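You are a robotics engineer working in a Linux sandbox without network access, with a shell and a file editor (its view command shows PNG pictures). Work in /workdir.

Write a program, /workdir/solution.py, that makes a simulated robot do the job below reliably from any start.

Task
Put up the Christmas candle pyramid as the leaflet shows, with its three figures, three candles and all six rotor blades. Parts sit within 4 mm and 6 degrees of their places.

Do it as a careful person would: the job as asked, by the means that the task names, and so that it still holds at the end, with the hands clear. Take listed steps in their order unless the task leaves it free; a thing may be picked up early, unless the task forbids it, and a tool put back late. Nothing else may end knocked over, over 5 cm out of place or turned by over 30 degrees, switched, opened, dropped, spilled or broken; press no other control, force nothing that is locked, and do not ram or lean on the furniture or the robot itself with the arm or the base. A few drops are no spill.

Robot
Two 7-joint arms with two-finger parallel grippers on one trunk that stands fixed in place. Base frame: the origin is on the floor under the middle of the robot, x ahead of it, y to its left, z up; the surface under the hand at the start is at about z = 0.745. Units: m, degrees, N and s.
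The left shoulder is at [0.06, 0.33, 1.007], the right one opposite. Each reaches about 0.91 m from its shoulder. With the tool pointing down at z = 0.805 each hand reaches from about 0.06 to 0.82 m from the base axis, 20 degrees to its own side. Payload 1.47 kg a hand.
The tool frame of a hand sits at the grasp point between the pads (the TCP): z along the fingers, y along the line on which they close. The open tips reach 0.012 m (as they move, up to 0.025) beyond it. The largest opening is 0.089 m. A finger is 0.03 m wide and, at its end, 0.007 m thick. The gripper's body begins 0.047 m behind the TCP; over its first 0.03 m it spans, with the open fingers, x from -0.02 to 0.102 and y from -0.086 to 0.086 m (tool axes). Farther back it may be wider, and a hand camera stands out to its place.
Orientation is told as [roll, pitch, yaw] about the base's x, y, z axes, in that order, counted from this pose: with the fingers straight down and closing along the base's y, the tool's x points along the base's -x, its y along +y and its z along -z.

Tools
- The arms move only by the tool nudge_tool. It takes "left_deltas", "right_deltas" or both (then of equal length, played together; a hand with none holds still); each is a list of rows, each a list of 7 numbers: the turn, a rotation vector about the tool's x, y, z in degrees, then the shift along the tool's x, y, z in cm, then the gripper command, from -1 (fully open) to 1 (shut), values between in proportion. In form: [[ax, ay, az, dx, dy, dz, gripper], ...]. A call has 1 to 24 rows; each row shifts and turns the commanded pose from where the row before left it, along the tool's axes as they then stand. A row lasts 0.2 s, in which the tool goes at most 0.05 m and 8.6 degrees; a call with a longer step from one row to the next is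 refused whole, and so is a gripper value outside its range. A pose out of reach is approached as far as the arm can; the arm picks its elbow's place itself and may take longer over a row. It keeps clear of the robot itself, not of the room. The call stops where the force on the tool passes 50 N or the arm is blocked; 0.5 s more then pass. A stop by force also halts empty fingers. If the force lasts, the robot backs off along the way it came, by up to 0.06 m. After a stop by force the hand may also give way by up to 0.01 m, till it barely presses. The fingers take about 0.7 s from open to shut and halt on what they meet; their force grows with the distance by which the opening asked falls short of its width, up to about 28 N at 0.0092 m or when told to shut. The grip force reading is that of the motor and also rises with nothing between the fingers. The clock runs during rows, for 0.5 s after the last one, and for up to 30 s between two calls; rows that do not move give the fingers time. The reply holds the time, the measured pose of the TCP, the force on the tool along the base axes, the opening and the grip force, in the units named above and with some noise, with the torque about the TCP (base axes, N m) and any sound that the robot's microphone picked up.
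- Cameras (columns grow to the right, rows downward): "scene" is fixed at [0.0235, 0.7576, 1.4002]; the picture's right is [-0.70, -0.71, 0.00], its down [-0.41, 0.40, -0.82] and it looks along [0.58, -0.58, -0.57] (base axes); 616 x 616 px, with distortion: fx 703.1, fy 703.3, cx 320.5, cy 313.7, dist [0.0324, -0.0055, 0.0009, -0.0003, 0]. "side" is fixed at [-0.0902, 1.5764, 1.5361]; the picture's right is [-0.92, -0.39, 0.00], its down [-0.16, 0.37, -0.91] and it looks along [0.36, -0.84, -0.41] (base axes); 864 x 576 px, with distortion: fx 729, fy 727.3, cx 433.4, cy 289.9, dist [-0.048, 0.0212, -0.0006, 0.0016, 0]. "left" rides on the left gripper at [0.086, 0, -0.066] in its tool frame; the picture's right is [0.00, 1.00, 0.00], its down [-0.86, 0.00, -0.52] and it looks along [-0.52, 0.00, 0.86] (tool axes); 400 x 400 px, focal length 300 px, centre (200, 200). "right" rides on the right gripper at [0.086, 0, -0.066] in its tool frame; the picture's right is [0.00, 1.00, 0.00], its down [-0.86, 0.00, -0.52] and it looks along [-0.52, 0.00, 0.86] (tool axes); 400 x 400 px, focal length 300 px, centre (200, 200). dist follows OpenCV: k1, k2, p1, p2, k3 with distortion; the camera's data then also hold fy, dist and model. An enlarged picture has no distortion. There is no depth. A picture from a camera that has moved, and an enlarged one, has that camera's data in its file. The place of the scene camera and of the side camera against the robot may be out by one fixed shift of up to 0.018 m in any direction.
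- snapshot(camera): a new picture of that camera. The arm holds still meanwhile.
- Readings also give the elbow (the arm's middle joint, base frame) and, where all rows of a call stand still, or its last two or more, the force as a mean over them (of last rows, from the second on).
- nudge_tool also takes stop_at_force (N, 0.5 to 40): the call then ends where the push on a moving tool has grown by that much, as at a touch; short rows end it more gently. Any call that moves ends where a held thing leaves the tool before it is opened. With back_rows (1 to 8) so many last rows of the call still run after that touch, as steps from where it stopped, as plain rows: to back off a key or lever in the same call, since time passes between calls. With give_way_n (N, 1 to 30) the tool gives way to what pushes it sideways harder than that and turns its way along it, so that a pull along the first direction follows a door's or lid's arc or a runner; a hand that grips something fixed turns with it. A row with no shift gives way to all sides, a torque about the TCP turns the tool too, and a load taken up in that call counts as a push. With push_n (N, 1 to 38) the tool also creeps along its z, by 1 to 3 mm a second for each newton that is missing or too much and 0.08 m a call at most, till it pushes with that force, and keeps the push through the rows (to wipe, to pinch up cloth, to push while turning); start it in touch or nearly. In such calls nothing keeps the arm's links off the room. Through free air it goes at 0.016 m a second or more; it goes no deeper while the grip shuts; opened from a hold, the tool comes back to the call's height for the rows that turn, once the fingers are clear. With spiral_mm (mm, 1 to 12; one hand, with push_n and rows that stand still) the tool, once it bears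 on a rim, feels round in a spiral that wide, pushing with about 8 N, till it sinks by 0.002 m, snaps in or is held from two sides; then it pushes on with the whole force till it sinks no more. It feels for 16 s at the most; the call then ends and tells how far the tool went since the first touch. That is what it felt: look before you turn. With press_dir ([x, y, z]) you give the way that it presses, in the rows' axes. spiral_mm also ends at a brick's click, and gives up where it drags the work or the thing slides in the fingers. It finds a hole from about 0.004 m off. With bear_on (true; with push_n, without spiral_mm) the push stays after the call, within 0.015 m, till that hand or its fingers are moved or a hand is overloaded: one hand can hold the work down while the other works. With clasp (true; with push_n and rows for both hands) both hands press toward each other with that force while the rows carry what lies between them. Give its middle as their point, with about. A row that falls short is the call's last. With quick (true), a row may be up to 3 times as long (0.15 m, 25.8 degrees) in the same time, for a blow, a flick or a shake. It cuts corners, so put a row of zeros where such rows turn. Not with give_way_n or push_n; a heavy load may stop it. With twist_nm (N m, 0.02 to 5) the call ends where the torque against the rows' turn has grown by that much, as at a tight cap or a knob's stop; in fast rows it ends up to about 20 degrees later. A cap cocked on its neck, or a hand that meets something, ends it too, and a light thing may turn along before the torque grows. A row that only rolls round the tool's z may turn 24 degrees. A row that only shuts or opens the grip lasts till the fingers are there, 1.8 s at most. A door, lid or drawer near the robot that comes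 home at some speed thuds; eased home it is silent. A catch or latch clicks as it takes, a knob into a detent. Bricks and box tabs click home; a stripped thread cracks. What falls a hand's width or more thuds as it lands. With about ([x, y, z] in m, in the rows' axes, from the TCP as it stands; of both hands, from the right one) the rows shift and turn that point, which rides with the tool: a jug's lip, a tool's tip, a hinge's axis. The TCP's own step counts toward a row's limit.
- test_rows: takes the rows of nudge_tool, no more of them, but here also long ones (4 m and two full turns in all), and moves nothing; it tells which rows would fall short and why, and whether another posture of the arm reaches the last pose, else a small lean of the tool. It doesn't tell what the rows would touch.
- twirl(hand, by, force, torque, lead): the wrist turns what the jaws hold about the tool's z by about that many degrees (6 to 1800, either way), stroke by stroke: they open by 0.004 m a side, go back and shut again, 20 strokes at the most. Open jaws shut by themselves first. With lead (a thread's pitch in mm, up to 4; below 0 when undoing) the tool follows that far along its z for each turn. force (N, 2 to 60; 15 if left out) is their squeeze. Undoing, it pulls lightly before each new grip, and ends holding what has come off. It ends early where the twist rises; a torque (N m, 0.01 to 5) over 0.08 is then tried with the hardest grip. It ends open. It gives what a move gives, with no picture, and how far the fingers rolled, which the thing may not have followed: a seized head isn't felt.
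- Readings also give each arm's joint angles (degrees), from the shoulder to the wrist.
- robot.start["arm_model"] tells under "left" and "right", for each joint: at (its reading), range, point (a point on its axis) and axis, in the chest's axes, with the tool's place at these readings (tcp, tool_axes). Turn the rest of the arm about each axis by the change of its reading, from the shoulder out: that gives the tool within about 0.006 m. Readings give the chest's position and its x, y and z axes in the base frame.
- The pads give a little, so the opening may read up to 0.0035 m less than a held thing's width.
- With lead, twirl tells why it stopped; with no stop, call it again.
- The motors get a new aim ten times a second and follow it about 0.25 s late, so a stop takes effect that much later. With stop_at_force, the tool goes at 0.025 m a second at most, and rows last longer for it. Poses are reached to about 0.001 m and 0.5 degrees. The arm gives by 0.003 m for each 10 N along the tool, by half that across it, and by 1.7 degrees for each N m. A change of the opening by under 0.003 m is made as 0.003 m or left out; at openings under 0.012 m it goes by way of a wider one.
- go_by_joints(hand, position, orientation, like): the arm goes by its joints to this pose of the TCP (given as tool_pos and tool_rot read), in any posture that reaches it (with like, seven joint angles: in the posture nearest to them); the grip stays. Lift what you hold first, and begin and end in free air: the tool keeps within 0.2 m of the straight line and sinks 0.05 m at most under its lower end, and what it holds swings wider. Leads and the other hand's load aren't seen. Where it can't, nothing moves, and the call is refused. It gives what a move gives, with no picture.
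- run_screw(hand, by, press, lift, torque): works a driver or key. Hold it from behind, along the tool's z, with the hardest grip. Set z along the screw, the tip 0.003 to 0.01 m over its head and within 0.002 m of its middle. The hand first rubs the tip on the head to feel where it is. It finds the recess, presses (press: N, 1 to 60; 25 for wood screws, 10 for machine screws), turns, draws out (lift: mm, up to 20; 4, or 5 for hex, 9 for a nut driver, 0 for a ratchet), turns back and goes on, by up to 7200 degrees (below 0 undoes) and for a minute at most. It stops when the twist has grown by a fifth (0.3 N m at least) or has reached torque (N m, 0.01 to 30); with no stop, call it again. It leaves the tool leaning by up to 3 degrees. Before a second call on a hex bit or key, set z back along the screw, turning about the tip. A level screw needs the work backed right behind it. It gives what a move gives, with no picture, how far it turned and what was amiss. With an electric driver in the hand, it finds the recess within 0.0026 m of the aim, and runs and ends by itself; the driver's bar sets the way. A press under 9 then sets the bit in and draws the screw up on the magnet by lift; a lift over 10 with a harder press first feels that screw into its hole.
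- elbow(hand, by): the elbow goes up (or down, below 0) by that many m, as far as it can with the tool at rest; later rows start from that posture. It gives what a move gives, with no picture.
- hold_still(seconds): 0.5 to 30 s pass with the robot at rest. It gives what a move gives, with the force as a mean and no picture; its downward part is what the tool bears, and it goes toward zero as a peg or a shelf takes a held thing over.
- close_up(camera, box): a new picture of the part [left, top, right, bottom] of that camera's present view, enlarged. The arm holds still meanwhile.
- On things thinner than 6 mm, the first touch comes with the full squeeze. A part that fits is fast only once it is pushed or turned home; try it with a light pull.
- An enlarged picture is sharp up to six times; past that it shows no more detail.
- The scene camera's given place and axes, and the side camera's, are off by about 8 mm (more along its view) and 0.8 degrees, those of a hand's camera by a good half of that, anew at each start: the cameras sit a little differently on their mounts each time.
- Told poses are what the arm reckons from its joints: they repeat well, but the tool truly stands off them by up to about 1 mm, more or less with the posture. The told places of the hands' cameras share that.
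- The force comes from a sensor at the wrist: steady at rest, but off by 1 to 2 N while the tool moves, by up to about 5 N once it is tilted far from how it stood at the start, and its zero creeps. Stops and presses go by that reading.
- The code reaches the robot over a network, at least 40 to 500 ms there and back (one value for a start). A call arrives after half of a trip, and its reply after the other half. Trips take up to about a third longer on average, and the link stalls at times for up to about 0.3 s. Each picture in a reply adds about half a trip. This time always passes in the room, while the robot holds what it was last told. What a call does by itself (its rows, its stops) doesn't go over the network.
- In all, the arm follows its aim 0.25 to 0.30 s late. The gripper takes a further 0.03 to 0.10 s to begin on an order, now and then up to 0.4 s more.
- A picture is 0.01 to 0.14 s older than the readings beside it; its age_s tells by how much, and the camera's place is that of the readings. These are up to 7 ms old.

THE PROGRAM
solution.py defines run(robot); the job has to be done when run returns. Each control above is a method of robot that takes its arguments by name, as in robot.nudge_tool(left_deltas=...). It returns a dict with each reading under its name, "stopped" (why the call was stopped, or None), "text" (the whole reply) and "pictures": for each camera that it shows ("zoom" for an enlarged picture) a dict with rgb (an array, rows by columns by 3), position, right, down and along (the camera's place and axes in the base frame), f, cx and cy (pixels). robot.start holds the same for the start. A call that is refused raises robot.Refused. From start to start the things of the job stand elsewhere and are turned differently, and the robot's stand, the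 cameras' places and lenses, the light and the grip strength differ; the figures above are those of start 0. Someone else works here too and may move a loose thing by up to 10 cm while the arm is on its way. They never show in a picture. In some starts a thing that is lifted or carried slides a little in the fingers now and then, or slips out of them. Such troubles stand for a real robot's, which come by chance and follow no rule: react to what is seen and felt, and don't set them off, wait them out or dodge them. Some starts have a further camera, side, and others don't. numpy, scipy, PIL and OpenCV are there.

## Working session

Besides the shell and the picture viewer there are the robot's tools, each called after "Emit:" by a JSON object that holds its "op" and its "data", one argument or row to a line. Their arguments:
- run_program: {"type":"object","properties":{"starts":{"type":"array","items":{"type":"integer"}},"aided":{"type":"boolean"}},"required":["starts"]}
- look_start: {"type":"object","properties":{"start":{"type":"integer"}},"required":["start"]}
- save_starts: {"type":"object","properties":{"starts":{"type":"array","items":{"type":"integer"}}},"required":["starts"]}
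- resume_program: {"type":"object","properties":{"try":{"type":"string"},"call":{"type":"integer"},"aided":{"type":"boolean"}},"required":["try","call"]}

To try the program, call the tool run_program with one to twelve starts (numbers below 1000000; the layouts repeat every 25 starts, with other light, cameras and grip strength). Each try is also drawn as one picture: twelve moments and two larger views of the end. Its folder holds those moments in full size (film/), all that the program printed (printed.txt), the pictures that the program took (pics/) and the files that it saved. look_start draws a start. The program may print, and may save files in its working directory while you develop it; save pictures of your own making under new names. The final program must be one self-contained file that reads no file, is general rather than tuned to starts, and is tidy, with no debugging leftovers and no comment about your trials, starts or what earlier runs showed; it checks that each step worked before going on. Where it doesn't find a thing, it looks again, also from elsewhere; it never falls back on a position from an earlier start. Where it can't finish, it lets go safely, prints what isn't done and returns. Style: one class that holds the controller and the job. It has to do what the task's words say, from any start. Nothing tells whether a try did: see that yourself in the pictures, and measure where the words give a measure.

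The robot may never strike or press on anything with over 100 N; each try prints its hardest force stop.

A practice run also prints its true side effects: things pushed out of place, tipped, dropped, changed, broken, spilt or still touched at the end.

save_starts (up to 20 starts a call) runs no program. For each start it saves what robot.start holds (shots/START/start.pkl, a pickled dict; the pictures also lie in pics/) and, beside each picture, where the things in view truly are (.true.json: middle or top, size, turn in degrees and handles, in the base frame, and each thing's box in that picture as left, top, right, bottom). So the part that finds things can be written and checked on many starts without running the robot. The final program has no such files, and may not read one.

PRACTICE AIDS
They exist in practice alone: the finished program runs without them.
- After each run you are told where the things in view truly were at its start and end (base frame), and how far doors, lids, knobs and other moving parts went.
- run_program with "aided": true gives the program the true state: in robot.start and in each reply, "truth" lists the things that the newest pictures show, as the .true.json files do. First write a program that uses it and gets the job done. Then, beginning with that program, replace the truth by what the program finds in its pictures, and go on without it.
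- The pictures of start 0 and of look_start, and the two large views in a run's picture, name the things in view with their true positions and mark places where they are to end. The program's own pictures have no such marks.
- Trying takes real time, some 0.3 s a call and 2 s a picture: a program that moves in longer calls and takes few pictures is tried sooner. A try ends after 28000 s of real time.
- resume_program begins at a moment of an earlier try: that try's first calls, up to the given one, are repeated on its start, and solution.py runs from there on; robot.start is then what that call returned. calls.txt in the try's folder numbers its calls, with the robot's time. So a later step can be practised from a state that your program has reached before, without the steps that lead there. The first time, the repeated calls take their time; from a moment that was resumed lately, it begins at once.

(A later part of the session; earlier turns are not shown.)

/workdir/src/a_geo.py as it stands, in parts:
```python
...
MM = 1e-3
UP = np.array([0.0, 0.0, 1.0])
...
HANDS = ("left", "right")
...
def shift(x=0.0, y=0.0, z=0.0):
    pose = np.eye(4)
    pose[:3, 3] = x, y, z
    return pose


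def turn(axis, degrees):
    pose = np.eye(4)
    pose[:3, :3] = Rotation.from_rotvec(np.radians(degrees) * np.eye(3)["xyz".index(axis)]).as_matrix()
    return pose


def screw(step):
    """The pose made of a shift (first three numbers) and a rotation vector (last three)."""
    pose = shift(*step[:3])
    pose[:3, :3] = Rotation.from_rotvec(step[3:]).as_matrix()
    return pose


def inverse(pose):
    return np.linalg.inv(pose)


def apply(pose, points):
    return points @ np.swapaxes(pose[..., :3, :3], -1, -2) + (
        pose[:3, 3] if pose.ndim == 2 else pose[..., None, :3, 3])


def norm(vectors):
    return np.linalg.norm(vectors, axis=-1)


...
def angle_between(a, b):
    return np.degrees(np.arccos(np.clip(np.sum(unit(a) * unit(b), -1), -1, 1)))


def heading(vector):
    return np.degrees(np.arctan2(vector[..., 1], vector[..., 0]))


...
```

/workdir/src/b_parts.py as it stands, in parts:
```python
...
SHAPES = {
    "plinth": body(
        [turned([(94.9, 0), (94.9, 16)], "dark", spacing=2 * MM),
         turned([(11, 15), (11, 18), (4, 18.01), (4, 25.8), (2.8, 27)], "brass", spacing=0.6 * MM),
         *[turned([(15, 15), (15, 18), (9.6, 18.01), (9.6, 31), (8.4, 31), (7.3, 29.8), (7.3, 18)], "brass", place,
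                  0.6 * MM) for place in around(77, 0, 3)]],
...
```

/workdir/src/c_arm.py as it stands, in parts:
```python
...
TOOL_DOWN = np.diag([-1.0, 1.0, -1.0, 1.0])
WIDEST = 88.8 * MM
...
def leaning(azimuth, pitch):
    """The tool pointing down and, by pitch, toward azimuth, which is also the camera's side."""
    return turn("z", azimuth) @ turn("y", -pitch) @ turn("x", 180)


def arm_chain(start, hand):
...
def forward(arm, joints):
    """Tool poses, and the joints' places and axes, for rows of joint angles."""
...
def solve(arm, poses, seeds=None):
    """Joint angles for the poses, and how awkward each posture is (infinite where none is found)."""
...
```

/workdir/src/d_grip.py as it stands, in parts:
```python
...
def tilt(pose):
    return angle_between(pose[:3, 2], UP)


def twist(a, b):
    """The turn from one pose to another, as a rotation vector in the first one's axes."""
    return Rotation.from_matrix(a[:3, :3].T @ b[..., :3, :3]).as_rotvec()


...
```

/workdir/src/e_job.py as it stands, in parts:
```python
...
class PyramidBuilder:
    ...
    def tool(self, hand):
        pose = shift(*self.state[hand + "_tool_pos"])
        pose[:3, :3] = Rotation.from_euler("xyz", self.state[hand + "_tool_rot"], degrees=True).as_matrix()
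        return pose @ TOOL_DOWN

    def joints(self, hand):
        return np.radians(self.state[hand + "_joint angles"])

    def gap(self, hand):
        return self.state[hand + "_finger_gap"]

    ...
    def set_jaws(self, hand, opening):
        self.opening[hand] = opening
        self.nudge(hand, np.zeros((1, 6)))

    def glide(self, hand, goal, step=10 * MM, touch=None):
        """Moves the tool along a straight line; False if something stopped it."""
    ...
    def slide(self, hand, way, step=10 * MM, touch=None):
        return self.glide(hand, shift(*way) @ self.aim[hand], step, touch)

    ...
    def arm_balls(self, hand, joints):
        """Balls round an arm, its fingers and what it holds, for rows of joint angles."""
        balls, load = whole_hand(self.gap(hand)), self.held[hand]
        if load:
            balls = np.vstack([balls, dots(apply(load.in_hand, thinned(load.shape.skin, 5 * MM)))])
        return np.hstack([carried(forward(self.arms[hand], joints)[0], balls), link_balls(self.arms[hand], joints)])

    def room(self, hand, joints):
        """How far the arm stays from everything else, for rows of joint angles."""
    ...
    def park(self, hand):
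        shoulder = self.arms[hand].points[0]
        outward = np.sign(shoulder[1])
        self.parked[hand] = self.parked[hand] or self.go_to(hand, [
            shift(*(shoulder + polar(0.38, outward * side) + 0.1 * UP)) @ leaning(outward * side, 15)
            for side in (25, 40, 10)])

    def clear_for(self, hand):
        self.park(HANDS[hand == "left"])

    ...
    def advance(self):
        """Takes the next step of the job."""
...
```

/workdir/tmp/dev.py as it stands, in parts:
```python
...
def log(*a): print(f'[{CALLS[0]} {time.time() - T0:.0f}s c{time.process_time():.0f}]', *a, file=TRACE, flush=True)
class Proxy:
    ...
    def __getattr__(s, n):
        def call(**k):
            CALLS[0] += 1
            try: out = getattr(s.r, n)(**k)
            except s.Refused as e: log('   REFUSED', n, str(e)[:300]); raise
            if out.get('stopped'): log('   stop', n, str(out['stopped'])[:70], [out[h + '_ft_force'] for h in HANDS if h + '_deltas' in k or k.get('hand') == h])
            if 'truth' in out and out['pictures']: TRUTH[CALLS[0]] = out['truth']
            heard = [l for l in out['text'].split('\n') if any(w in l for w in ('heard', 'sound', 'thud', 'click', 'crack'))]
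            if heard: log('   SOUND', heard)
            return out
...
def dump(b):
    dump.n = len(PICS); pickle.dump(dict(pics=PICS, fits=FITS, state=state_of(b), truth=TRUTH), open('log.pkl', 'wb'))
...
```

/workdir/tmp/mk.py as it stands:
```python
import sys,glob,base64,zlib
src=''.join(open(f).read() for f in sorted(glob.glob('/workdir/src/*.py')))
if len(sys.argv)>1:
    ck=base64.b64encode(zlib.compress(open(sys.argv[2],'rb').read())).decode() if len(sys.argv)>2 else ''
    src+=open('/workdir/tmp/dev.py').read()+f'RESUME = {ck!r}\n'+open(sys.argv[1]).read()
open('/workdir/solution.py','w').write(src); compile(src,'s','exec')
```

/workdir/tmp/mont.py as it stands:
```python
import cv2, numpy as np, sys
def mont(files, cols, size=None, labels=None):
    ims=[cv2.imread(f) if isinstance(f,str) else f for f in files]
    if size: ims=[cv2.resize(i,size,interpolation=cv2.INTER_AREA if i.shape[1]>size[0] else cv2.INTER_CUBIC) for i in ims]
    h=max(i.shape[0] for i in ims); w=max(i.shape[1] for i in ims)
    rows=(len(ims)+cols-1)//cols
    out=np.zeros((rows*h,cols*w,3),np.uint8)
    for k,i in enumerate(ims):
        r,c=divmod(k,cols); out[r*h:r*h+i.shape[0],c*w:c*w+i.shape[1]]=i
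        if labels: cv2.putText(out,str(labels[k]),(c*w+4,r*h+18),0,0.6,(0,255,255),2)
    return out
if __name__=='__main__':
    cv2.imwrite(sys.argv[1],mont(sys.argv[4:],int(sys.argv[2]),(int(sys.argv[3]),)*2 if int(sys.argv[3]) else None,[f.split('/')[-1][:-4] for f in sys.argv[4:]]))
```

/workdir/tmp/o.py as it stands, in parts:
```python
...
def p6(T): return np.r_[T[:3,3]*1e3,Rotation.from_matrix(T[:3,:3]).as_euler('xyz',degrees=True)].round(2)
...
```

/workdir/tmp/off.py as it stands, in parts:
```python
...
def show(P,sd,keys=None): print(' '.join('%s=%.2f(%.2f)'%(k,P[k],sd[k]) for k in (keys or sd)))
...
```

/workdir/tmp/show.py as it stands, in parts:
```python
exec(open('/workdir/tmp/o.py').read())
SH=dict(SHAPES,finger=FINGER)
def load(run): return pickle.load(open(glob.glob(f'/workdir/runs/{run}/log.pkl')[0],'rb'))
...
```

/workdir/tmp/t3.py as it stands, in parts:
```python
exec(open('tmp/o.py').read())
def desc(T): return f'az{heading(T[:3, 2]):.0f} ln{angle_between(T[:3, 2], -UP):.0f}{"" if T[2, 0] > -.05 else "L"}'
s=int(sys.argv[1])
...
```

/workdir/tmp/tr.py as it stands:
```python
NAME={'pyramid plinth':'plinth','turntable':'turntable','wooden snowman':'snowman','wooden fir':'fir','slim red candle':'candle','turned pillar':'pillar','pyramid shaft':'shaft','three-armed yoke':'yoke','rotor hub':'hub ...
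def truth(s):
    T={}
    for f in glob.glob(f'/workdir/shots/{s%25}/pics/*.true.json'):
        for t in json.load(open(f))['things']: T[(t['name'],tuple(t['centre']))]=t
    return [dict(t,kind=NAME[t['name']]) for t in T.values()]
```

View /workdir/tmp/a.png

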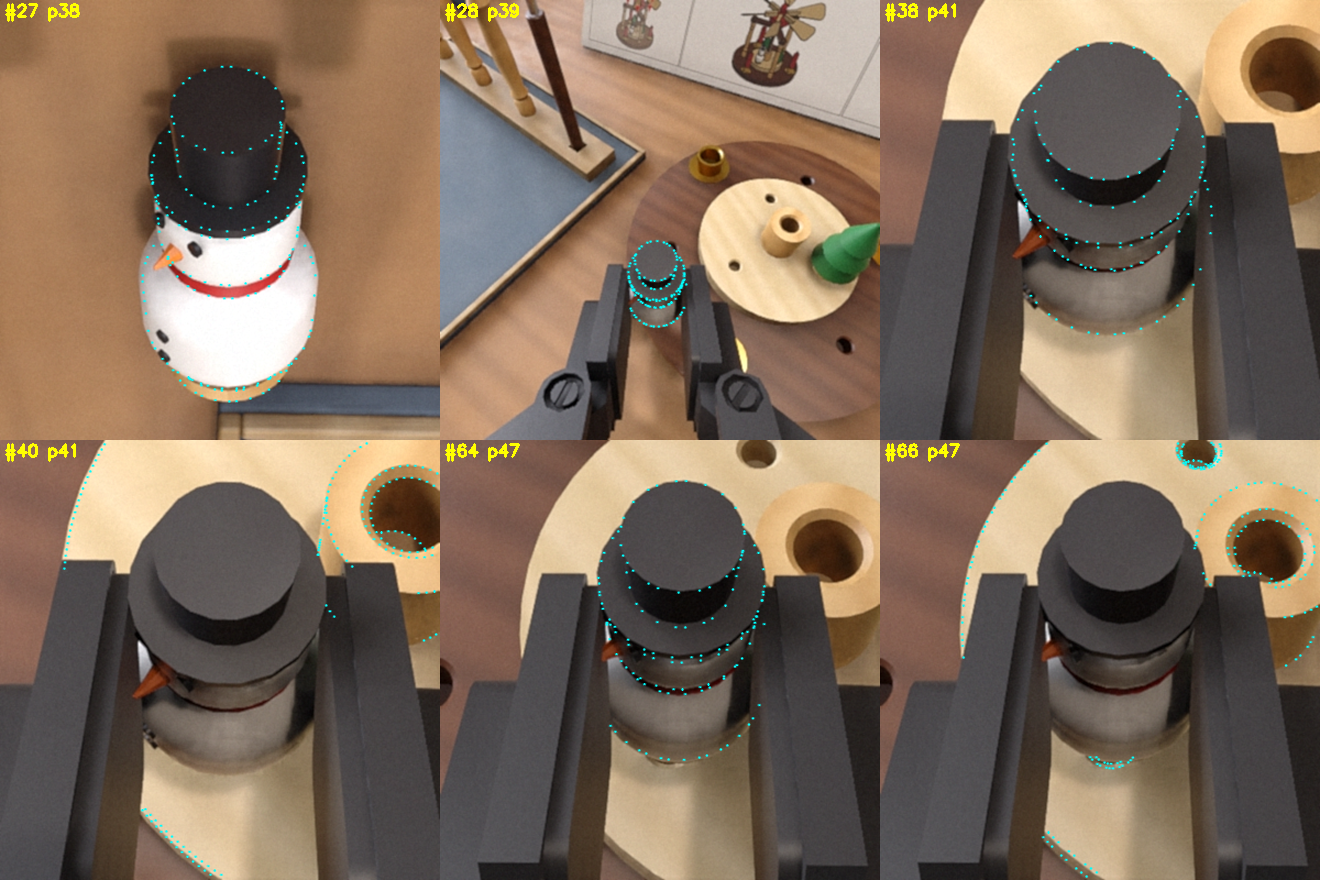

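```bash
cd /workdir && cat > tmp/ih.py <<'E'
exec(open('tmp/show.py').read().split("if __name__")[0]); exec(open('tmp/tr.py').read())
# true centre of the held thing in the tool frame against the estimate
MID={'turntable':17,'fir':30,'snowman':29,'candle':27.4,'pillar':63.5,'shaft':61.7,'hub':23.5}
for run in sys.argv[1:]:
    L=load(run); last=None; line=''
    for n,d in enumerate(L['pics']):
        if not d['load'] or d['call'] not in L['truth']: continue
        kind,ih=d['load']; est=apply(d['tool']@ih, np.array([0,0,MID[kind]*MM]) if kind in MID else SHAPES[kind].middle)
        ts=[t for t in L['truth'][d['call']] if NAME.get(t['name'])==kind and norm(np.array(t['centre'])-est)<0.03]
        if last is None or n>last+1: print(line); line=f'{run[-2:]} p{n} {kind[:5]}:'
        last=n
        if ts: line+=f" {((np.array(ts[0]['centre'])-est)@d['tool'][:3,:3]*1e3).round(1)} t{ts[0]['tilt']}/{tilt(d['tool']@ih):.0f}"
        else: line+=' -'
    print(line)
E
python3 tmp/ih.py 017_start25 017_start27 017_start45 017_start46 | grep -v "^$" | sed -E 's/ +/ /g; s/\[ /[/g'
```

```text
25 p25 turnt: [-1. 0.5 0.6] t0/0 [-0.7 1.5 0.8] t0/0 [-1.1 0.8 0.4] t1/0
25 p31 fir: [1. 0.3 -0.8] t24/25 [1.5 0.7 0.4] t1/0 [1.3 0.2 0. ] t1/0
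25 p37 fir: [-0.4 -0.1 -0.2] t23/25
25 p45 snowm: [-0. -0.4 2.8] t25/25 [-0.7 0.7 0.7] t1/0 [0.2 0.5 0.7] t1/0
27 p27 turnt: [-0.4 0.3 -1.2] t25/25 [-0.1 -0.4 -0.9] t0/0 [-0.2 -0. -1.1] t0/0
27 p33 fir: [0.9 0.3 -1.5] t25/25 [-0.2 -0.4 -1.2] t0/0 [0.4 -0.2 -1. ] t1/1
27 p39 snowm: [-1.5 -0.7 -0.4] t1/0 [-0.3 -0.2 1.1] t1/0 [-0.4 -1.1 1.2] t1/0 [-1.2 0.1 1. ] t3/0 [-1.6 -0.3 1.4] t1/1 [-1.6 -0.6 0.8] t1/1 [-2.7 -0.8 3.3] t4/1 [-2.6 0.1 2.3] t1/0 [-2.6 -0.3 1.7] t1/0
45 p25 turnt: [0.4 0.8 0.6] t0/0 [-0.5 -0.7 0.2] t3/0 [-0.7 -1.6 1.2] t3/0
45 p31 fir: [-0.3 0.8 2. ] t25/25 [0.7 -0.5 -0.5] t0/0 [1.1 -0.8 -0.1] t0/0
45 p39 fir: [-2. -0.3 3.9] t25/25 [0.5 -0.3 0.4] t0/0 [0. -0.5 0.6] t0/0
45 p45 snowm: [1.1 -0.2 -0.2] t24/25 [-1.1 0.1 1.1] t3/0 [-0.2 -0.2 0.4] t3/0
45 p53 candl: [-0.5 -0.2 -0.1] t24/25 [0.7 0.5 0.8] t0/0 [0.4 1.6 -0. ] t0/0
45 p59 candl: [1.3 -0.3 0. ] t24/25 [0.5 -0.3 -1.6] t0/0 [0.3 -0.2 -1. ] t0/0
45 p65 candl: [-0.3 -0.5 0.9] t25/25 [2.6 0.2 -2.7] t1/0 [2.9 0.2 -3.4] t1/0 [4. 0. -3.4] t23/25 [3.7 0.9 -3.2] t1/0 [3.7 0.3 -3.1] t1/0
45 p74 pilla: [-1.4 -0.3 -0.8] t25/25 [-0.9 -0.7 -0. ] t0/0 [-0. -0.3 -0.2] t0/0
45 p80 pilla: [-0.4 0.4 -0.8] t25/25 [-0.4 -0.9 -1.1] t0/0 [0.1 -1.1 -1. ] t0/0
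45 p86 pilla: [-0.2 -0. -1.2] t25/25 [-0.1 0. -0.6] t0/0 [-0.6 -0.7 -0.8] t0/0
45 p92 shaft: [-1. -1. 0.1] t25/25 [-0.2 0.2 1. ] t1/0 [-0.5 0.2 0.6] t1/0
45 p104 yoke: [-0.2 -27.8 -0.4] t0/0 [0.1 -28.7 0.4] t1/0 [0.1 -28.7 1.3] t0/0
45 p110 hub: [-0.7 -0.3 -0.3] t1/0 [-0.1 -1.6 0.2] t2/0 [-0. -1.2 -0.2] t2/0
45 p116 blade: - - -
45 p126 blade: [0.6 0.1 4.1] t2/4 [-1.1 -0.1 1.9] t6/6 [-0.7 -0.1 1.7] t7/7
45 p132 blade: - - -
46 p25 turnt: [1.4 -0.2 0.7] t0/0 [-1. -0.7 -1. ] t1/0 [-0.8 -0.6 -0.3] t1/0
46 p31 fir: [-3.2 0.2 1.1] t26/25 [-3.6 0.4 0.8] t1/0 [-2.7 -0.2 1.1] t1/0
46 p41 fir: [-2.4 0.8 0.9] t26/25 [-1.3 1.1 -0.3] t1/0 [-0.7 1.9 0.4] t1/0
46 p49 snowm: [0.8 1.1 -1. ] t24/25 [-0.7 1.1 -1.5] t2/0 [-0.4 1.3 -1.6] t2/0
46 p57 candl: [-0.8 1. -0.3] t24/25 [0.3 1.3 0.4] t1/1 [-0.1 2.6 -0.5] t1/0
46 p63 candl: [-0.7 0. -0.5] t25/25 [-2.3 0.4 -0.7] t0/0 [-0.4 -0.2 -0.7] t0/0
46 p69 candl: [1.6 -0.6 -0.7] t26/25 [2.3 1.5 -1.3] t1/0 [1.1 0.7 -1.6] t1/0 [-2.5 0.8 0.8] t21/25 [2.8 2.1 0.3] t0/0 [1.1 1.6 -0. ] t0/0
46 p78 pilla: [-2.4 0.6 -1.9] t27/25 [-0.9 0.9 -1.3] t1/0 [-1.3 0.5 -0.8] t1/0
46 p84 pilla: [-0.8 0.5 -1.9] t25/25 [-0.5 0.4 -2.2] t1/0 [-0.7 0.1 -2.6] t1/0
46 p90 pilla: [-0.8 0.7 -1.5] t25/25 [0. 0.1 -1.3] t0/0 [-0.6 0.4 -0.6] t0/0
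46 p96 shaft: [-0.6 0.7 -1.3] t25/25 [0.6 0.4 -1.3] t1/1 [0.4 0.8 -1. ] t1/0
46 p102 yoke: [-0.6 -27.3 -0.4] t25/25 [0.3 -26.3 -0.1] t0/0 [0.4 -27. -0.6] t0/0
46 p108 hub: [1.4 0.2 0.2] t1/0 [0.7 0.9 0.1] t1/0 [0.8 1. -0.6] t1/0
46 p114 blade: - - -
46 p120 blade: [-0.1 -0.6 1.6] t28/28 [0.8 -0.2 -0.2] t4/5 [-0.1 -0.2 -0.4] t4/5
```

```bash
cd /workdir && cat > tmp/fake.py <<'E'
exec(open('/workdir/tmp/o.py').read())
def desc(T): return f'az{heading(T[:3, 2]):.0f} ln{angle_between(T[:3, 2], -UP):.0f}{"" if T[2, 0] > -.05 else "L"}'
class Fake:
    class Refused(Exception): pass
    def __init__(s,layout):
        s.start=pickle.load(open(f'/workdir/shots/{layout%25}/start.pkl','rb')); s.arms={h:arm_chain(s.start,h) for h in HANDS}
        s.q={h:np.radians(s.start[h+'_joint angles']) for h in HANDS}; s.gap=dict.fromkeys(HANDS,WIDEST); s.n=0; s.talk=False; s.width=None; s.hops=[]
    def pose(s,h): return forward(s.arms[h],s.q[h][None])[0][0]
    def reply(s,stopped=None):
        s.n+=1; d={'stopped':stopped}
        for h in HANDS:
            T=s.pose(h); d|={h+'_tool_pos':T[:3,3],h+'_tool_rot':Rotation.from_matrix((T@TOOL_DOWN)[:3,:3]).as_euler('xyz',degrees=True),h+'_joint angles':np.degrees(s.q[h]),h+'_finger_gap':s.gap[h],h+'_ft_force':[0,0,0]}
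        return d
    def nudge_tool(s,**k):
        h=[h for h in HANDS if h+'_deltas' in k][0]; T=s.pose(h); rows=np.array(k[h+'_deltas'])
        for r in rows: T=T@screw(np.r_[r[3:6]/100,np.radians(r[:3])])
        s.gap[h]=(1-rows[-1,6])/2*WIDEST if rows[-1,6]<1 else s.width
        if np.abs(rows[:,:6]).max()>0:
            arm=s.arms[h]; wide=Record(**{**arm.__dict__,'low':arm.low-0.09,'high':arm.high+0.09}); q,c=solve(wide,T,s.q[h])
            if np.isinf(c[0]): print('   SHORT',h,p6(T).round(),np.degrees(s.q[h]).round()); return s.reply('short')
            s.q[h]=q[0]
        return s.reply()
    def go_by_joints(s,hand,position,orientation,like):
        s.hops.append((hand,s.q[hand],np.radians(like),s.q[HANDS[hand=='left']]))
        if s.talk: print('  hop',s.n+1,hand,np.degrees(s.q[hand]).round(),'->',np.round(like),(np.array(position)*1e3).round())
        s.q[hand]=np.radians(like); return s.reply()
def restore(path,layout):
    d=pickle.load(open(path,'rb')); r=Fake(layout); b=PyramidBuilder(r); r.n=d.pop('calls'); b.__dict__.update(d)
    b.things=[Record(shape=SHAPES[t['kind']],**t) for t in d['things']]
    for t in b.things: t.parent=None if t.parent is None else b.things[t.parent]
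    b.held={h:None if i is None else b.things[i] for h,i in d['held'].items()}
    for h in HANDS:
        r.q[h]=solve(b.arms[h],b.aim[h])[0][0]; r.gap[h]=b.held[h].width if b.held[h] else b.opening[h]
    r.n-=1; b.state=r.reply(); return r,b
E
cat > tmp/f1.py <<'E'
exec(open('/workdir/tmp/fake.py').read())
class Done(Exception): pass
def pic(*a): raise Done
PyramidBuilder.picture=pic
for run,c,l in (('017_start25',190,25),('017_start27',524,27),('017_start45',649,45)):
    r,b=restore(f'runs/{run}/ck{c}.pkl',l); r.talk=True; print(run)
    try: b.advance()
    except Done: pass
print(np.degrees(b.arms['left'].low).round(),np.degrees(b.arms['left'].high).round(), r.start['arm_model']['left']['range'])
print(b.arms['left'].points.round(3), b.arms['left'].axes.round(2))
E
OMP_NUM_THREADS=1 python3 tmp/f1.py
```

```text
017_start25
  hop 191 left [ 53.  13.  -4. 135. -74.  26. -63.] -> [ 55.  -4.  -4. 135. -50.  38. -90.] [417.  -8. 937.]
  hop 192 left [ 55.  -4.  -4. 135. -50.  38. -90.] -> [ 38.   5.  -1. 138. -26.   1. -45.] [480. -21. 906.]
  hop 193 left [ 38.   5.  -1. 138. -26.   1. -45.] -> [ 20.  15.   1. 141.  -3. -36.   1.] [602. 103. 937.]
  hop 194 left [ 20.  15.   1. 141.  -3. -36.   1.] -> [ 21.  30.   1. 139.  -2. -48.  -0.] [602. 103. 858.]
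017_start27
  hop 525 left [ 80.  48.  -8.  92. -85.  53. 134.] -> [ 80.  33.  -8.  95. -78.  55. 120.] [ 403. -260.  936.]
  hop 526 left [ 80.  33.  -8.  95. -78.  55. 120.] -> [ 50.  39.  -4.  77. -37.  65. 110.] [592. -72. 917.]
  hop 527 left [ 50.  39.  -4.  77. -37.  65. 110.] -> [ 21.  44.   0.  59.   5.  76. 100.] [685.  73. 936.]
  hop 528 left [ 21.  44.   0.  59.   5.  76. 100.] -> [21. 56.  0. 51.  5. 71. 99.] [713.  61. 850.]
017_start45
  hop 650 left [ -3.   9.   5. 140.  84.  15. -26.] -> [ -6.  -6.   4. 143.  53.  21.   5.] [539. 330. 909.]
  hop 651 left [ -6.  -6.   4. 143.  53.  21.   5.] -> [  1.  13.   3. 108.  41.  47. -36.] [642. 201. 969.]
  hop 652 left [  1.  13.   3. 108.  41.  47. -36.] -> [  8.  32.   2.  73.  28.  73. -77.] [671. 116. 991.]
  hop 653 left [  8.  32.   2.  73.  28.  73. -77.] -> [  16.   51.    1.   39.   16.   99. -117.] [655.  82. 983.]
[-169. -110. -169.   38. -169.  -89. -169.] [169. 112. 169. 165. 169. 172. 169.] [[-175.0, 175.0], [-116.0, 118.0], [-175.0, 175.0], [-3.0, 181.0], [-175.0, 175.0], [-95.0, 178.0], [-175.0, 175.0]]
[[ 0.06   0.33   1.007]
 [ 0.06   0.33   1.007]
 [-0.004  0.492  1.243]
 [ 0.043  0.481  1.263]
 [ 0.367  0.347  1.292]
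 [ 0.367  0.347  1.292]
 [ 0.434  0.311  1.195]] [[ 0.    0.   -1.  ]
 [ 0.93  0.37  0.  ]
 [ 0.22 -0.55 -0.8 ]
 [ 0.38  0.81 -0.45]
 [-0.87  0.47  0.12]
 [ 0.47  0.88  0.  ]
 [-0.    0.    1.  ]]
```

```bash
cd /workdir && cat > tmp/m2.py <<'E'
def main(b):
    R=b.robot; seed=int(abs(b.joints('left').sum())*1e4); luck=np.random.default_rng(seed); DATA=[]
    def go(h,q,like=True):
        pose=forward(b.arms[h],q[None])[0][0]; q0=b.joints(h)
        try:
            b.state=R.r.go_by_joints(hand=h,position=pose[:3,3].tolist(),orientation=Rotation.from_matrix((pose@TOOL_DOWN)[:3,:3]).as_euler('xyz',degrees=True).tolist(),**({'like':np.degrees(q).tolist()} if like else {})); ok=b.state['stopped'] or 'ok'
        except R.Refused as e: ok='NO '+str(e)[:60]
        b.aim[h]=b.tool(h)
        DATA.append((h,q0,q,b.joints(h),b.joints(HANDS[h=='left']),ok,like)); pickle.dump(DATA,open('hops.pkl','wb'))
        log(h,np.degrees(q0).round(),'->',np.degrees(q).round(),(pose[:3,3]*1e3).round(),ok,'' if ok!='ok' or np.abs(b.joints(h)-q).max()<0.1 else np.degrees(b.joints(h)).round())
        return ok=='ok'
    for h in HANDS: b.slide(h,max(0,1.08-b.tool(h)[2,3])*UP,0.04); b.set_jaws(h,0.02)
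    def walk(h,goal):
        a=b.joints(h); hops=int(np.max(np.abs(goal-a)/np.radians([30,30,30,40,50,40,60])))+1
        for q in np.linspace(a,goal,hops+1)[1:]:
            if not go(h,q):
                if go(h,(b.joints(h)+q)/2): 
                    if go(h,q): continue
                pose=forward(b.arms[h],q[None])[0][0]; T=b.tool(h)
                log('  test_rows',R.r.test_rows(**{h+'_deltas':[[*np.degrees(twist(T,pose)).tolist(),*((inverse(T)@pose)[:3,3]*100).tolist(),0.5]]})['text'][:300].replace('\n',' '))
                ok=b.glide(h,pose,0.02); log('  glide',ok,np.degrees(b.joints(h)).round(),(norm((b.tool(h)-pose)[:3,3])*1e3).round(1))
                if not ok: return
    def safe(h,goal):
        m=b.arm_balls(h,np.linspace(b.joints(h),goal,25)); return (m[...,2]-m[...,3]).min()>0.885 and (m[...,0]+m[...,3]).max()<0.8 and b.room(h,np.linspace(b.joints(h),goal,25)).min()>0.02
    b.park('right')
    for q in ([20,0,0,120,0,40,0],[55,-4,-4,135,-50,38,-90],[38,5,-1,138,-26,1,-45],[20,0,0,120,0,40,0],[50,15,-4,100,-37,65,110],[80,33,-8,95,-78,55,120],[20,0,0,120,0,40,0])[:7*(seed%2)]: walk('left',np.radians(q))
    for h in HANDS:
        b.clear_for(h); n=len(DATA)
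        while len(DATA)<n+90:
            y=luck.uniform(-0.3,0.5)*(1 if h=='left' else -1)
            pose=shift(luck.uniform(0.38,0.72),y,luck.uniform(0.92,0.98))@leaning(luck.uniform(0,360),luck.uniform(0,75))@turn('z',luck.choice([0,0,180])+luck.normal(0,15))
            q,c=solve(b.arms[h],pose)
            if c[0]<3 and safe(h,q[0]): walk(h,q[0])
E
python3 tmp/mk.py tmp/m2.py
```

```text
(no output)
```

Emit:
{"op": "run_program", "data": {
  "starts": [45,25,27],
  "aided": true
}}

```text
start 45: the program ran to its end; ended at 394 s after 205 calls; force stops 0; side effects: none; picture: runs/018_start45/film.png
truly, at the start (base frame, m): pyramid plinth middle [0.607, 0.101, 0.76], turned -84.0 degrees; turntable middle [0.611, 0.302, 0.768], turned -88.0 degrees; wooden snowman middle [0.578, -0.035, 0.774], turned -20.0 degrees; wooden fir middle [0.496, -0.196, 0.782], turned -90.0 degrees; wooden fir middle [0.496, -0.278, 0.782], turned -90.0 degrees; slim red candle middle [0.523, -0.091, 0.778], turned 36.0 degrees; turned pillar middle [0.696, 0.468, 0.815], turned -88.0 degrees; slim red candle middle [0.496, -0.155, 0.778], turned -90.0 degrees; turned pillar middle [0.699, 0.408, 0.815], turned -88.0 degrees; slim red candle middle [0.496, -0.237, 0.778], turned -90.0 degrees; turned pillar middle [0.701, 0.348, 0.815], turned -88.0 degrees; pyramid shaft middle [0.703, 0.288, 0.812], turned -88.0 degrees; three-armed yoke middle [0.553, 0.42, 0.755], turned -88.0 degrees; rotor hub middle [0.515, 0.291, 0.774], turned -88.0 degrees; rotor blade middle [0.698, -0.113, 0.767], turned -90.0 degrees; rotor blade middle [0.761, -0.048, 0.752], turned 90.0 degrees
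truly, at the end (base frame, m): pyramid plinth middle [0.607, 0.101, 0.76], turned -84.0 degrees; turntable middle [0.611, 0.302, 0.768], turned -88.0 degrees; wooden snowman middle [0.578, -0.035, 0.774], turned -20.0 degrees; wooden fir middle [0.496, -0.196, 0.782], turned -90.0 degrees; wooden fir middle [0.496, -0.278, 0.782], turned -90.0 degrees; slim red candle middle [0.523, -0.091, 0.778], turned 36.0 degrees; turned pillar middle [0.696, 0.468, 0.815], turned -88.0 degrees; slim red candle middle [0.496, -0.155, 0.778], turned -90.0 degrees; turned pillar middle [0.699, 0.408, 0.815], turned -88.0 degrees; slim red candle middle [0.496, -0.237, 0.778], turned -90.0 degrees; turned pillar middle [0.701, 0.348, 0.815], turned -88.0 degrees; pyramid shaft middle [0.703, 0.288, 0.812], turned -88.0 degrees; three-armed yoke middle [0.553, 0.42, 0.755], turned -88.0 degrees; rotor hub middle [0.515, 0.291, 0.774], turned -88.0 degrees; rotor blade middle [0.698, -0.113, 0.767], turned -90.0 degrees; rotor blade middle [0.761, -0.048, 0.752], turned 90.0 degrees

start 25: the program ran to its end; ended at 379 s after 191 calls; force stops 0; side effects: none; picture: runs/018_start25/film.png
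truly, at the start (base frame, m): pyramid plinth middle [0.703, 0.133, 0.76], turned 0.0 degrees; turntable middle [0.616, 0.346, 0.768], turned -89.0 degrees; wooden snowman middle [0.438, -0.006, 0.756], turned 93.0 degrees; wooden fir middle [0.408, -0.131, 0.756], turned 89.0 degrees; wooden fir middle [0.444, -0.197, 0.757], turned 88.0 degrees; slim red candle middle [0.624, 0.014, 0.772], turned -27.0 degrees; turned pillar middle [0.707, 0.509, 0.815], turned -89.0 degrees; slim red candle middle [0.528, -0.03, 0.778], turned 7.0 degrees; turned pillar middle [0.708, 0.449, 0.815], turned -89.0 degrees; slim red candle middle [0.682, -0.113, 0.778], turned -160.0 degrees; turned pillar middle [0.708, 0.389, 0.815], turned -89.0 degrees; pyramid shaft middle [0.709, 0.329, 0.812], turned -89.0 degrees; three-armed yoke middle [0.562, 0.465, 0.755], turned -89.0 degrees; rotor hub middle [0.521, 0.337, 0.774], turned -89.0 degrees; rotor blade middle [0.734, -0.044, 0.755], turned 36.0 degrees; rotor blade middle [0.755, -0.207, 0.755], turned -9.0 degrees
truly, at the end (base frame, m): pyramid plinth middle [0.703, 0.133, 0.76], turned 0.0 degrees; turntable middle [0.616, 0.346, 0.768], turned -89.0 degrees; wooden snowman middle [0.438, -0.006, 0.756], turned 93.0 degrees; wooden fir middle [0.408, -0.131, 0.756], turned 89.0 degrees; wooden fir middle [0.444, -0.197, 0.757], turned 88.0 degrees; slim red candle middle [0.624, 0.014, 0.772], turned -27.0 degrees; turned pillar middle [0.707, 0.509, 0.815], turned -89.0 degrees; slim red candle middle [0.528, -0.03, 0.778], turned 7.0 degrees; turned pillar middle [0.708, 0.449, 0.815], turned -89.0 degrees; slim red candle middle [0.682, -0.113, 0.778], turned -160.0 degrees; turned pillar middle [0.708,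 0.389, 0.815], turned -89.0 degrees; pyramid shaft middle [0.709, 0.329, 0.812], turned -89.0 degrees; three-armed yoke middle [0.562, 0.465, 0.755], turned -89.0 degrees; rotor hub middle [0.521, 0.337, 0.774], turned -89.0 degrees; rotor blade middle [0.734, -0.044, 0.755], turned 36.0 degrees; rotor blade middle [0.755, -0.207, 0.755], turned -9.0 degrees

start 27: the program ran to its end; ended at 344 s after 196 calls; force stops 0; side effects: none; picture: runs/018_start27/film.png
truly, at the start (base frame, m): pyramid plinth middle [0.688, 0.055, 0.76], turned -90.0 degrees; turntable middle [0.603, 0.249, 0.768], turned -98.0 degrees; wooden snowman middle [0.465, -0.036, 0.756], turned 6.0 degrees; wooden fir middle [0.414, -0.261, 0.756], turned -100.0 degrees; wooden fir middle [0.525, -0.406, 0.756], turned 35.0 degrees; slim red candle middle [0.496, -0.122, 0.778], turned -90.0 degrees; turned pillar middle [0.716, 0.397, 0.815], turned -98.0 degrees; slim red candle middle [0.528, -0.185, 0.778], turned 170.0 degrees; turned pillar middle [0.708, 0.338, 0.815], turned -98.0 degrees; slim red candle middle [0.496, -0.287, 0.778], turned -90.0 degrees; turned pillar middle [0.7, 0.278, 0.815], turned -98.0 degrees; pyramid shaft middle [0.692, 0.219, 0.812], turned -98.0 degrees; three-armed yoke middle [0.566, 0.375, 0.755], turned -98.0 degrees; rotor hub middle [0.507, 0.254, 0.774], turned -98.0 degrees; rotor blade middle [0.728, -0.175, 0.754], turned -158.0 degrees; rotor blade middle [0.783, -0.293, 0.752], turned -140.0 degrees
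truly, at the end (base frame, m): pyramid plinth middle [0.688, 0.055, 0.76], turned -90.0 degrees; turntable middle [0.603, 0.249, 0.768], turned -98.0 degrees; wooden snowman middle [0.465, -0.036, 0.756], turned 6.0 degrees; wooden fir middle [0.414, -0.261, 0.756], turned -100.0 degrees; wooden fir middle [0.525, -0.406, 0.756], turned 35.0 degrees; slim red candle middle [0.496, -0.122, 0.778], turned -90.0 degrees; turned pillar middle [0.716, 0.397, 0.815], turned -98.0 degrees; slim red candle middle [0.528, -0.185, 0.778], turned 170.0 degrees; turned pillar middle [0.708, 0.338, 0.815], turned -98.0 degrees; slim red candle middle [0.496, -0.287, 0.778], turned -90.0 degrees; turned pillar middle [0.7, 0.278, 0.815], turned -98.0 degrees; pyramid shaft middle [0.692, 0.219, 0.812], turned -98.0 degrees; three-armed yoke middle [0.566, 0.375, 0.755], turned -98.0 degrees; rotor hub middle [0.507, 0.254, 0.774], turned -98.0 degrees; rotor blade middle [0.728, -0.175, 0.754], turned -158.0 degrees; rotor blade middle [0.783, -0.293, 0.752], turned -140.0 degrees
```

```bash
cd /workdir && for s in 45 25 27; do echo == $s $(grep -c " ok" runs/018_start$s/trace.txt); grep -v " ok $" runs/018_start$s/trace.txt | grep -v "^\[[0-9]* [0-9]*s c[0-9]*\] end" | sed -E 's/^\[([0-9]+) [0-9]+s c[0-9]+\] +/\1 /; s/\. +/ /g; s/ +/ /g' | cut -c1-230 | head -24; done
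```

```text
== 45 194
8 left [ 37 -12 -17 119 -8 56 -51.] -> [ 20 0 0 120 0 40 0.] [571 144 990.] ok [ 28 0 -8 120 0 40 0.]
8 left [ 28 0 -8 120 0 40 0.] -> [ 42 -2 -6 127 -25 39 -45.] [499 67 955.] ok [ 35 -2 1 128 -25 39 -45.]
8 left [ 35 -2 1 128 -25 39 -45.] -> [ 55 -4 -4 135 -50 38 -90.] [419 -2 933.] ok [ 42 -4 9 135 -49 37 -91.]
8 left [ 35 5 1 138 -28 1 -43.] -> [ 20 0 0 120 0 40 0.] [571 144 990.] ok [ 26 -0 -6 120 0 40 -0.]
8 left [ 50 16 -4 108 -39 48 60.] -> [ 20 0 0 120 0 40 0.] [571 144 990.] ok [ 27 0 -7 120 0 40 -0.]
8 left [ 27 0 -7 120 0 40 -0.] -> [ 41 10 -4 109 -9 63 -14.] [481 47 939.] ok [ 35 10 2 110 -11 63 -13.]
8 left [ 37 10 -2 108 -22 89 68.] -> [ 26 5 -1 112 -24 91 116.] [442 259 969.] ok [ 34 5 -9 112 -23 91 115.]
8 left [ 34 5 -9 112 -23 91 115.] -> [ 17 0 -1 117 -25 93 163.] [422 340 980.] ok [ 30 0 -14 117 -25 93 163.]
8 left [ 26 2 -2 125 38 42 19.] -> [ 8 -2 1 126 12 33 -31.] [587 238 974.] ok [ 18 -2 -9 127 12 33 -31.]
8 left [ 26 -3 -7 133 94 23 -117.] -> [ 35 -3 -10 136 135 17 -161.] [538 105 950.] ok [ 28 -3 -3 136 135 18 -161.]
8 left [ 28 -3 -3 136 135 18 -161.] -> [ 10 4 -1 127 118 33 -110.] [633 172 989.] ok [ 20 4 -10 127 118 34 -109.]
8 left [ 10 -13 2 143 64 48 -105.] -> [ -3 3 3 124 56 47 -102.] [585 223 963.] ok [ 4 3 -4 124 57 47 -102.]
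8 left [-16 18 4 105 49 45 -99.] -> [ -29 -7 2 130 49 53 -102.] [529 436 988.] ok [ -23 -7 -3 130 48 53 -101.]
8 left [ 18 12 2 100 -0 69 -37.] -> [ -3 -4 1 118 0 68 -14.] [506 346 985.] ok [ 7 -4 -9 118 -0 67 -13.]
8 left [ -8 2 5 120 -15 68 -5.] -> [ 5 2 -0 118 -8 54 47.] [560 312 955.] ok [ -3 2 8 118 -8 54 48.]
8 left [ 19 10 2 124 4 19 30.] -> [ 42 17 -5 130 18 -17 10.] [585 -5 925.] ok [ 44 17 -9 130 12 -16 16.]
8 left [ 20 -7 -2 131 -33 61 62.] -> [ 8 -3 0 127 -21 67 10.] [468 343 933.] ok [ 17 -3 -9 127 -22 67 10.]
8 left [ 17 -3 -9 127 -22 67 10.] -> [ -2 0 0 123 -10 73 -42.] [449 377 922.] ok [ 12 0 -14 123 -9 73 -42.]
11 right [ 26 18 -2 98 -17 80 141.] -> [ 11 2 -1 123 -33 53 122.] [ 554 -325 945.] ok [ 18 2 -8 123 -33 53 123.]
11 right [ -4 -15 0 148 -48 26 104.] -> [ 9 4 0 120 -27 65 131.] [ 516 -344 929.] ok [ 1 4 9 120 -28 65 131.]
11 right [ 23 22 -0 93 -7 103 158.] -> [ -5 3 1 115 12 88 102.] [ 430 -302 955.] ok [ 2 2 -6 115 13 88 102.]
11 right [-31 -17 0 138 32 73 47.] -> [ -6 -4 2 129 53 61 -13.] [ 516 -217 978.] ok [-12 -4 8 129 53 62 -13.]
11 right [ 52 17 2 97 -6 59 -48.] -> [ 50 10 0 104 0 66 -97.] [396 72 973.] ok [ 44 10 7 104 -1 66 -96.]
11 right [-10 7 0 116 14 59 -46.] -> [-27 -3 1 129 25 62 -87.] [ 466 -441 927.] ok [-19 -4 -7 129 25 61 -87.]
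== 25 183
7 left [ 22 14 0 103 -23 80 -80.] -> [ 43 -4 -2 132 -62 71 -50.] [489 199 980.] ok [ 34 -4 7 132 -62 70 -50.]
8 right [ 27 11 1 109 -3 62 38.] -> [ 28 8 0 115 3 48 -21.] [528 -70 938.] ok [ 22 8 7 115 2 48 -20.]
8 right [ -9 -13 -0 148 64 67 -141.] -> [ 8 4 -0 121 43 68 -90.] [ 484 -133 952.] ok [ -2 4 10 120 42 68 -89.]
8 right [ 24 24 -1 87 -4 72 -19.] -> [ 29 4 -0 113 14 57 -46.] [494 -40 978.] ok [ 22 4 7 113 13 56 -45.]
8 right [ 37 -4 4 125 15 55 -15.] -> [ 45 8 -0 112 -2 69 42.] [394 -9 930.] ok [ 40 8 6 112 -2 69 42.]
== 27 185
8 left [ 34 9 -1 111 -20 75 109.] -> [ 8 -1 0 122 3 67 92.] [473 264 933.] ok [ 19 -1 -11 123 2 67 92.]
8 left [ -4 7 6 110 8 67 -15.] -> [ 3 6 2 111 8 66 -62.] [543 262 957.] ok [ -4 6 10 111 7 66 -61.]
8 left [-12 19 -0 89 20 76 54.] -> [-22 -2 1 122 35 60 80.] [536 409 982.] ok [-16 -2 -6 122 35 60 80.]
8 left [ 18 10 -0 115 -19 39 -24.] -> [ 7 -5 -0 139 -22 11 24.] [582 260 955.] ok [ 13 -5 -6 139 -23 11 25.]
11 right [ 17 11 0 112 -48 70 139.] -> [ 28 7 -2 125 -86 51 125.] [ 616 -209 978.] ok [ 23 7 5 125 -87 52 125.]
11 right [ 23 7 5 125 -87 52 125.] -> [ 38 2 -1 138 -125 32 110.] [519 -52 924.] ok [ 27 2 10 138 -126 32 110.]
11 right [ 30 2 12 134 -105 33 57.] -> [ 42 3 4 131 -86 34 4.] [495 6 944.] ok [ 31 3 14 131 -86 34 4.]
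11 right [ 48 3 2 127 -67 35 -48.] -> [ 56 4 -2 124 -47 35 -101.] [433 79 956.] ok [ 47 4 7 124 -47 36 -101.]
11 right [ 56 8 1 115 -6 42 16.] -> [ 36 -6 1 129 8 49 -41.] [416 -36 946.] ok [ 43 -6 -6 129 8 49 -41.]
11 right [-31 -21 0 159 94 64 22.] -> [-15 -3 0 130 69 70 -27.] [ 529 -255 1003.] ok [-22 -3 7 130 69 71 -27.]
11 right [-4 26 -1 85 8 87 10.] -> [-15 5 2 122 34 72 36.] [ 488 -307 924.] ok [ -8 5 -5 122 35 72 35.]
11 right [ -8 5 -5 122 35 72 35.] -> [ 11 4 -2 125 84 48 32.] [ 583 -112 993.] ok [ 2 4 7 125 84 47 32.]
11 right [ 2 4 7 125 84 47 32.] -> [ 31 2 1 129 133 23 28.] [542 -8 977.] ok [ 14 2 18 128 134 22 27.]
11 right [ -3 -1 1 124 40 57 -11.] -> [-19 -3 -0 122 -7 74 -30.] [ 423 -486 946.] ok [-12 -3 -8 122 -7 74 -30.]
```

```bash
cd /workdir && grep -c "NO " runs/018_*/trace.txt; cat > tmp/m3.py <<'E'
def main(b):
    R=b.robot; h='left'
    def go(q,like=True):
        pose=forward(b.arms[h],q[None])[0][0]; q0=b.joints(h)
        try:
            b.state=R.r.go_by_joints(hand=h,position=pose[:3,3].tolist(),orientation=Rotation.from_matrix((pose@TOOL_DOWN)[:3,:3]).as_euler('xyz',degrees=True).tolist(),**({'like':np.degrees(q).tolist()} if like else {})); ok=b.state['stopped'] or 'ok'
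        except R.Refused as e: ok='NO '+str(e)[:160]
        b.aim[h]=b.tool(h)
        log(np.degrees(q0).round(),'->',np.degrees(q).round(),(pose[:3,3]*1e3).round(),ok,np.degrees(b.joints(h)).round())
        return ok=='ok'
    goals=[]
    b.swing=lambda hand,q: goals.append(q)
    class D(Exception): pass
    def pic(*a): raise D
    b.picture=pic
    try: b.advance()
    except D: pass
    log([np.degrees(g).round() for g in goals], np.degrees(b.joints('right')).round())
    q0=b.joints(h)
    for share in (1,0.75,0.5,0.25,0.05):
        if go(q0+share*(goals[0]-q0)): go(q0)
    for g in goals[1:]:
        if go(g): go(q0)
    for j in range(7):
        for d in (-15,15):
            if go(q0+np.radians(d)*np.eye(7)[j]): go(q0)
    pose=forward(b.arms[h],goals[0][None])[0][0]
    log(b.glide(h,pose,0.02),np.degrees(b.joints(h)).round())
    for g in goals[1:]: go(g)
E
python3 tmp/mk.py tmp/m3.py runs/017_start25/ck192.pkl; sed -n 188,195p runs/017_start25/calls.txt
```

```text
runs/018_start25/trace.txt:0
runs/018_start27/trace.txt:0
runs/018_start45/trace.txt:0
188 351.1 s nudge_tool
189 352.3 s nudge_tool
190 355.1 s nudge_tool
191 357.4 s go_by_joints
192 362.0 s nudge_tool
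193 364.0 s nudge_tool
194 366.8 s nudge_tool
195 368.0 s nudge_tool
```

Emit:
{"op": "resume_program", "data": {
  "try": "017_start25",
  "call": 192,
  "aided": true
}}

```text
start 25: the program crashed; ended at 360 s after 0 calls; force stops 0; side effects: py figure0 is still touched; picture: runs/019_start25/film.png
truly, at the start (base frame, m): pyramid plinth middle [0.703, 0.133, 0.76], turned 0.0 degrees; turntable middle [0.616, 0.346, 0.768], turned -89.0 degrees; wooden snowman middle [0.438, -0.006, 0.756], turned 93.0 degrees; wooden fir middle [0.408, -0.131, 0.756], turned 89.0 degrees; wooden fir middle [0.444, -0.197, 0.757], turned 88.0 degrees; slim red candle middle [0.624, 0.014, 0.772], turned -27.0 degrees; turned pillar middle [0.707, 0.509, 0.815], turned -89.0 degrees; slim red candle middle [0.528, -0.03, 0.778], turned 7.0 degrees; turned pillar middle [0.708, 0.449, 0.815], turned -89.0 degrees; slim red candle middle [0.682, -0.113, 0.778], turned -160.0 degrees; turned pillar middle [0.708, 0.389, 0.815], turned -89.0 degrees; pyramid shaft middle [0.709, 0.329, 0.812], turned -89.0 degrees; three-armed yoke middle [0.562, 0.465, 0.755], turned -89.0 degrees; rotor hub middle [0.521, 0.337, 0.774], turned -89.0 degrees; rotor blade middle [0.734, -0.044, 0.755], turned 36.0 degrees; rotor blade middle [0.755, -0.207, 0.755], turned -9.0 degrees
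truly, at the end (base frame, m): pyramid plinth middle [0.703, 0.133, 0.76], turned 0.0 degrees; turntable middle [0.703, 0.133, 0.78], turned -71.0 degrees; wooden snowman middle [0.438, -0.007, 0.786], turned 94.0 degrees; wooden fir middle [0.804, 0.069, 0.756], turned -67.0 degrees; wooden fir middle [0.709, 0.164, 0.796], turned -171.0 degrees; slim red candle middle [0.624, 0.014, 0.772], turned -27.0 degrees; turned pillar middle [0.707, 0.509, 0.815], turned -89.0 degrees; slim red candle middle [0.528, -0.03, 0.778], turned 7.0 degrees; turned pillar middle [0.708, 0.449, 0.815], turned -89.0 degrees; slim red candle middle [0.682, -0.113, 0.778], turned -160.0 degrees; turned pillar middle [0.708, 0.389, 0.815], turned -89.0 degrees; pyramid shaft middle [0.709, 0.329, 0.812], turned -89.0 degrees; three-armed yoke middle [0.562, 0.465, 0.755], turned -89.0 degrees; rotor hub middle [0.521, 0.337, 0.774], turned -89.0 degrees; rotor blade middle [0.734, -0.044, 0.755], turned 36.0 degrees; rotor blade middle [0.755, -0.207, 0.755], turned -9.0 degrees
Traceback (most recent call last):
  File "solution.py", line 1823, in run
    b = B[0] = restore(robot, pickle.loads(zlib.decompress(base64.b64decode(RESUME)))) if RESUME else PyramidBuilder(robot)
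               ~~~~~~~^^^^^^^^^^^^^^^^^^^^^^^^^^^^^^^^^^^^^^^^^^^^^^^^^^^^^^^^^^^^^^^^
  File "solution.py", line 1807, in restore
    b = PyramidBuilder(robot) if 'arm_model' in robot.start else PyramidBuilder.__new__(PyramidBuilder)
        ~~~~~~~~~~~~~~^^^^^^^
  File "solution.py", line 944, in __init__
    scene = robot.start["pictures"]["scene"]
            ~~~~~~~~~~~~~~~~~~~~~~~^^^^^^^^^
KeyError: 'scene'
```

```bash
cd /workdir && python3 - <<'E'
s=open('tmp/dev.py').read()
s=s.replace("except s.Refused as e: log('   REFUSED', n, str(e)[:300]); raise","except s.Refused as e: CALLS[0] -= 1; log('   REFUSED', n, str(e)[:300], {a: np.round(v, 3).tolist() for a, v in k.items() if a in ('position', 'orientation', 'like')}); raise")
s=s.replace("b = PyramidBuilder(robot) if 'arm_model' in robot.start else PyramidBuilder.__new__(PyramidBuilder)","b = PyramidBuilder.__new__(PyramidBuilder)")
open('tmp/dev.py','w').write(s)
E
python3 tmp/mk.py tmp/m3.py runs/017_start25/ck192.pkl
```

```text
(no output)
```

Emit:
{"op": "resume_program", "data": {
  "try": "017_start25",
  "call": 191
}}

```text
start 25: the program crashed; ended at 358 s after 0 calls; force stops 0; side effects: py figure0 is still touched; picture: runs/020_start25/film.png
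truly, at the start (base frame, m): pyramid plinth middle [0.703, 0.133, 0.76], turned 0.0 degrees; turntable middle [0.616, 0.346, 0.768], turned -89.0 degrees; wooden snowman middle [0.438, -0.006, 0.756], turned 93.0 degrees; wooden fir middle [0.408, -0.131, 0.756], turned 89.0 degrees; wooden fir middle [0.444, -0.197, 0.757], turned 88.0 degrees; slim red candle middle [0.624, 0.014, 0.772], turned -27.0 degrees; turned pillar middle [0.707, 0.509, 0.815], turned -89.0 degrees; slim red candle middle [0.528, -0.03, 0.778], turned 7.0 degrees; turned pillar middle [0.708, 0.449, 0.815], turned -89.0 degrees; slim red candle middle [0.682, -0.113, 0.778], turned -160.0 degrees; turned pillar middle [0.708, 0.389, 0.815], turned -89.0 degrees; pyramid shaft middle [0.709, 0.329, 0.812], turned -89.0 degrees; three-armed yoke middle [0.562, 0.465, 0.755], turned -89.0 degrees; rotor hub middle [0.521, 0.337, 0.774], turned -89.0 degrees; rotor blade middle [0.734, -0.044, 0.755], turned 36.0 degrees; rotor blade middle [0.755, -0.207, 0.755], turned -9.0 degrees
truly, at the end (base frame, m): pyramid plinth middle [0.703, 0.133, 0.76], turned 0.0 degrees; turntable middle [0.703, 0.133, 0.78], turned -71.0 degrees; wooden snowman middle [0.437, -0.007, 0.916], turned 94.0 degrees; wooden fir middle [0.804, 0.069, 0.756], turned -67.0 degrees; wooden fir middle [0.709, 0.164, 0.796], turned -171.0 degrees; slim red candle middle [0.624, 0.014, 0.772], turned -27.0 degrees; turned pillar middle [0.707, 0.509, 0.815], turned -89.0 degrees; slim red candle middle [0.528, -0.03, 0.778], turned 7.0 degrees; turned pillar middle [0.708, 0.449, 0.815], turned -89.0 degrees; slim red candle middle [0.682, -0.113, 0.778], turned -160.0 degrees; turned pillar middle [0.708,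 0.389, 0.815], turned -89.0 degrees; pyramid shaft middle [0.709, 0.329, 0.812], turned -89.0 degrees; three-armed yoke middle [0.562, 0.465, 0.755], turned -89.0 degrees; rotor hub middle [0.521, 0.337, 0.774], turned -89.0 degrees; rotor blade middle [0.734, -0.044, 0.755], turned 36.0 degrees; rotor blade middle [0.755, -0.207, 0.755], turned -9.0 degrees
~^^^
  File "solution.py", line 1803, in checkpoint
    pickle.dump(state_of(b), open(f'ck{CALLS[0]}.pkl', 'wb')); dump(b) if len(PICS) > getattr(dump, 'n', 0) + 25 else None
    ~~~~~~~~~~~^^^^^^^^^^^^^^^^^^^^^^^^^^^^^^^^^^^^^^^^^^^^^^
AttributeError: Can't get local object 'run.<locals>.<lambda>'

Traceback (most recent call last):
  File "solution.py", line 1828, in run
    finally: dump(b); log('end')
             ~~~~^^^
  File "solution.py", line 1805, in dump
    dump.n = len(PICS); pickle.dump(dict(pics=PICS, fits=FITS, state=state_of(b), truth=TRUTH), open('log.pkl', 'wb'))
                        ~~~~~~~~~~~^^^^^^^^^^^^^^^^^^^^^^^^^^^^^^^^^^^^^^^^^^^^^^^^^^^^^^^^^^^^^^^^^^^^^^^^^^^^^^^^^^^
AttributeError: Can't get local object 'run.<locals>.<lambda>'
```

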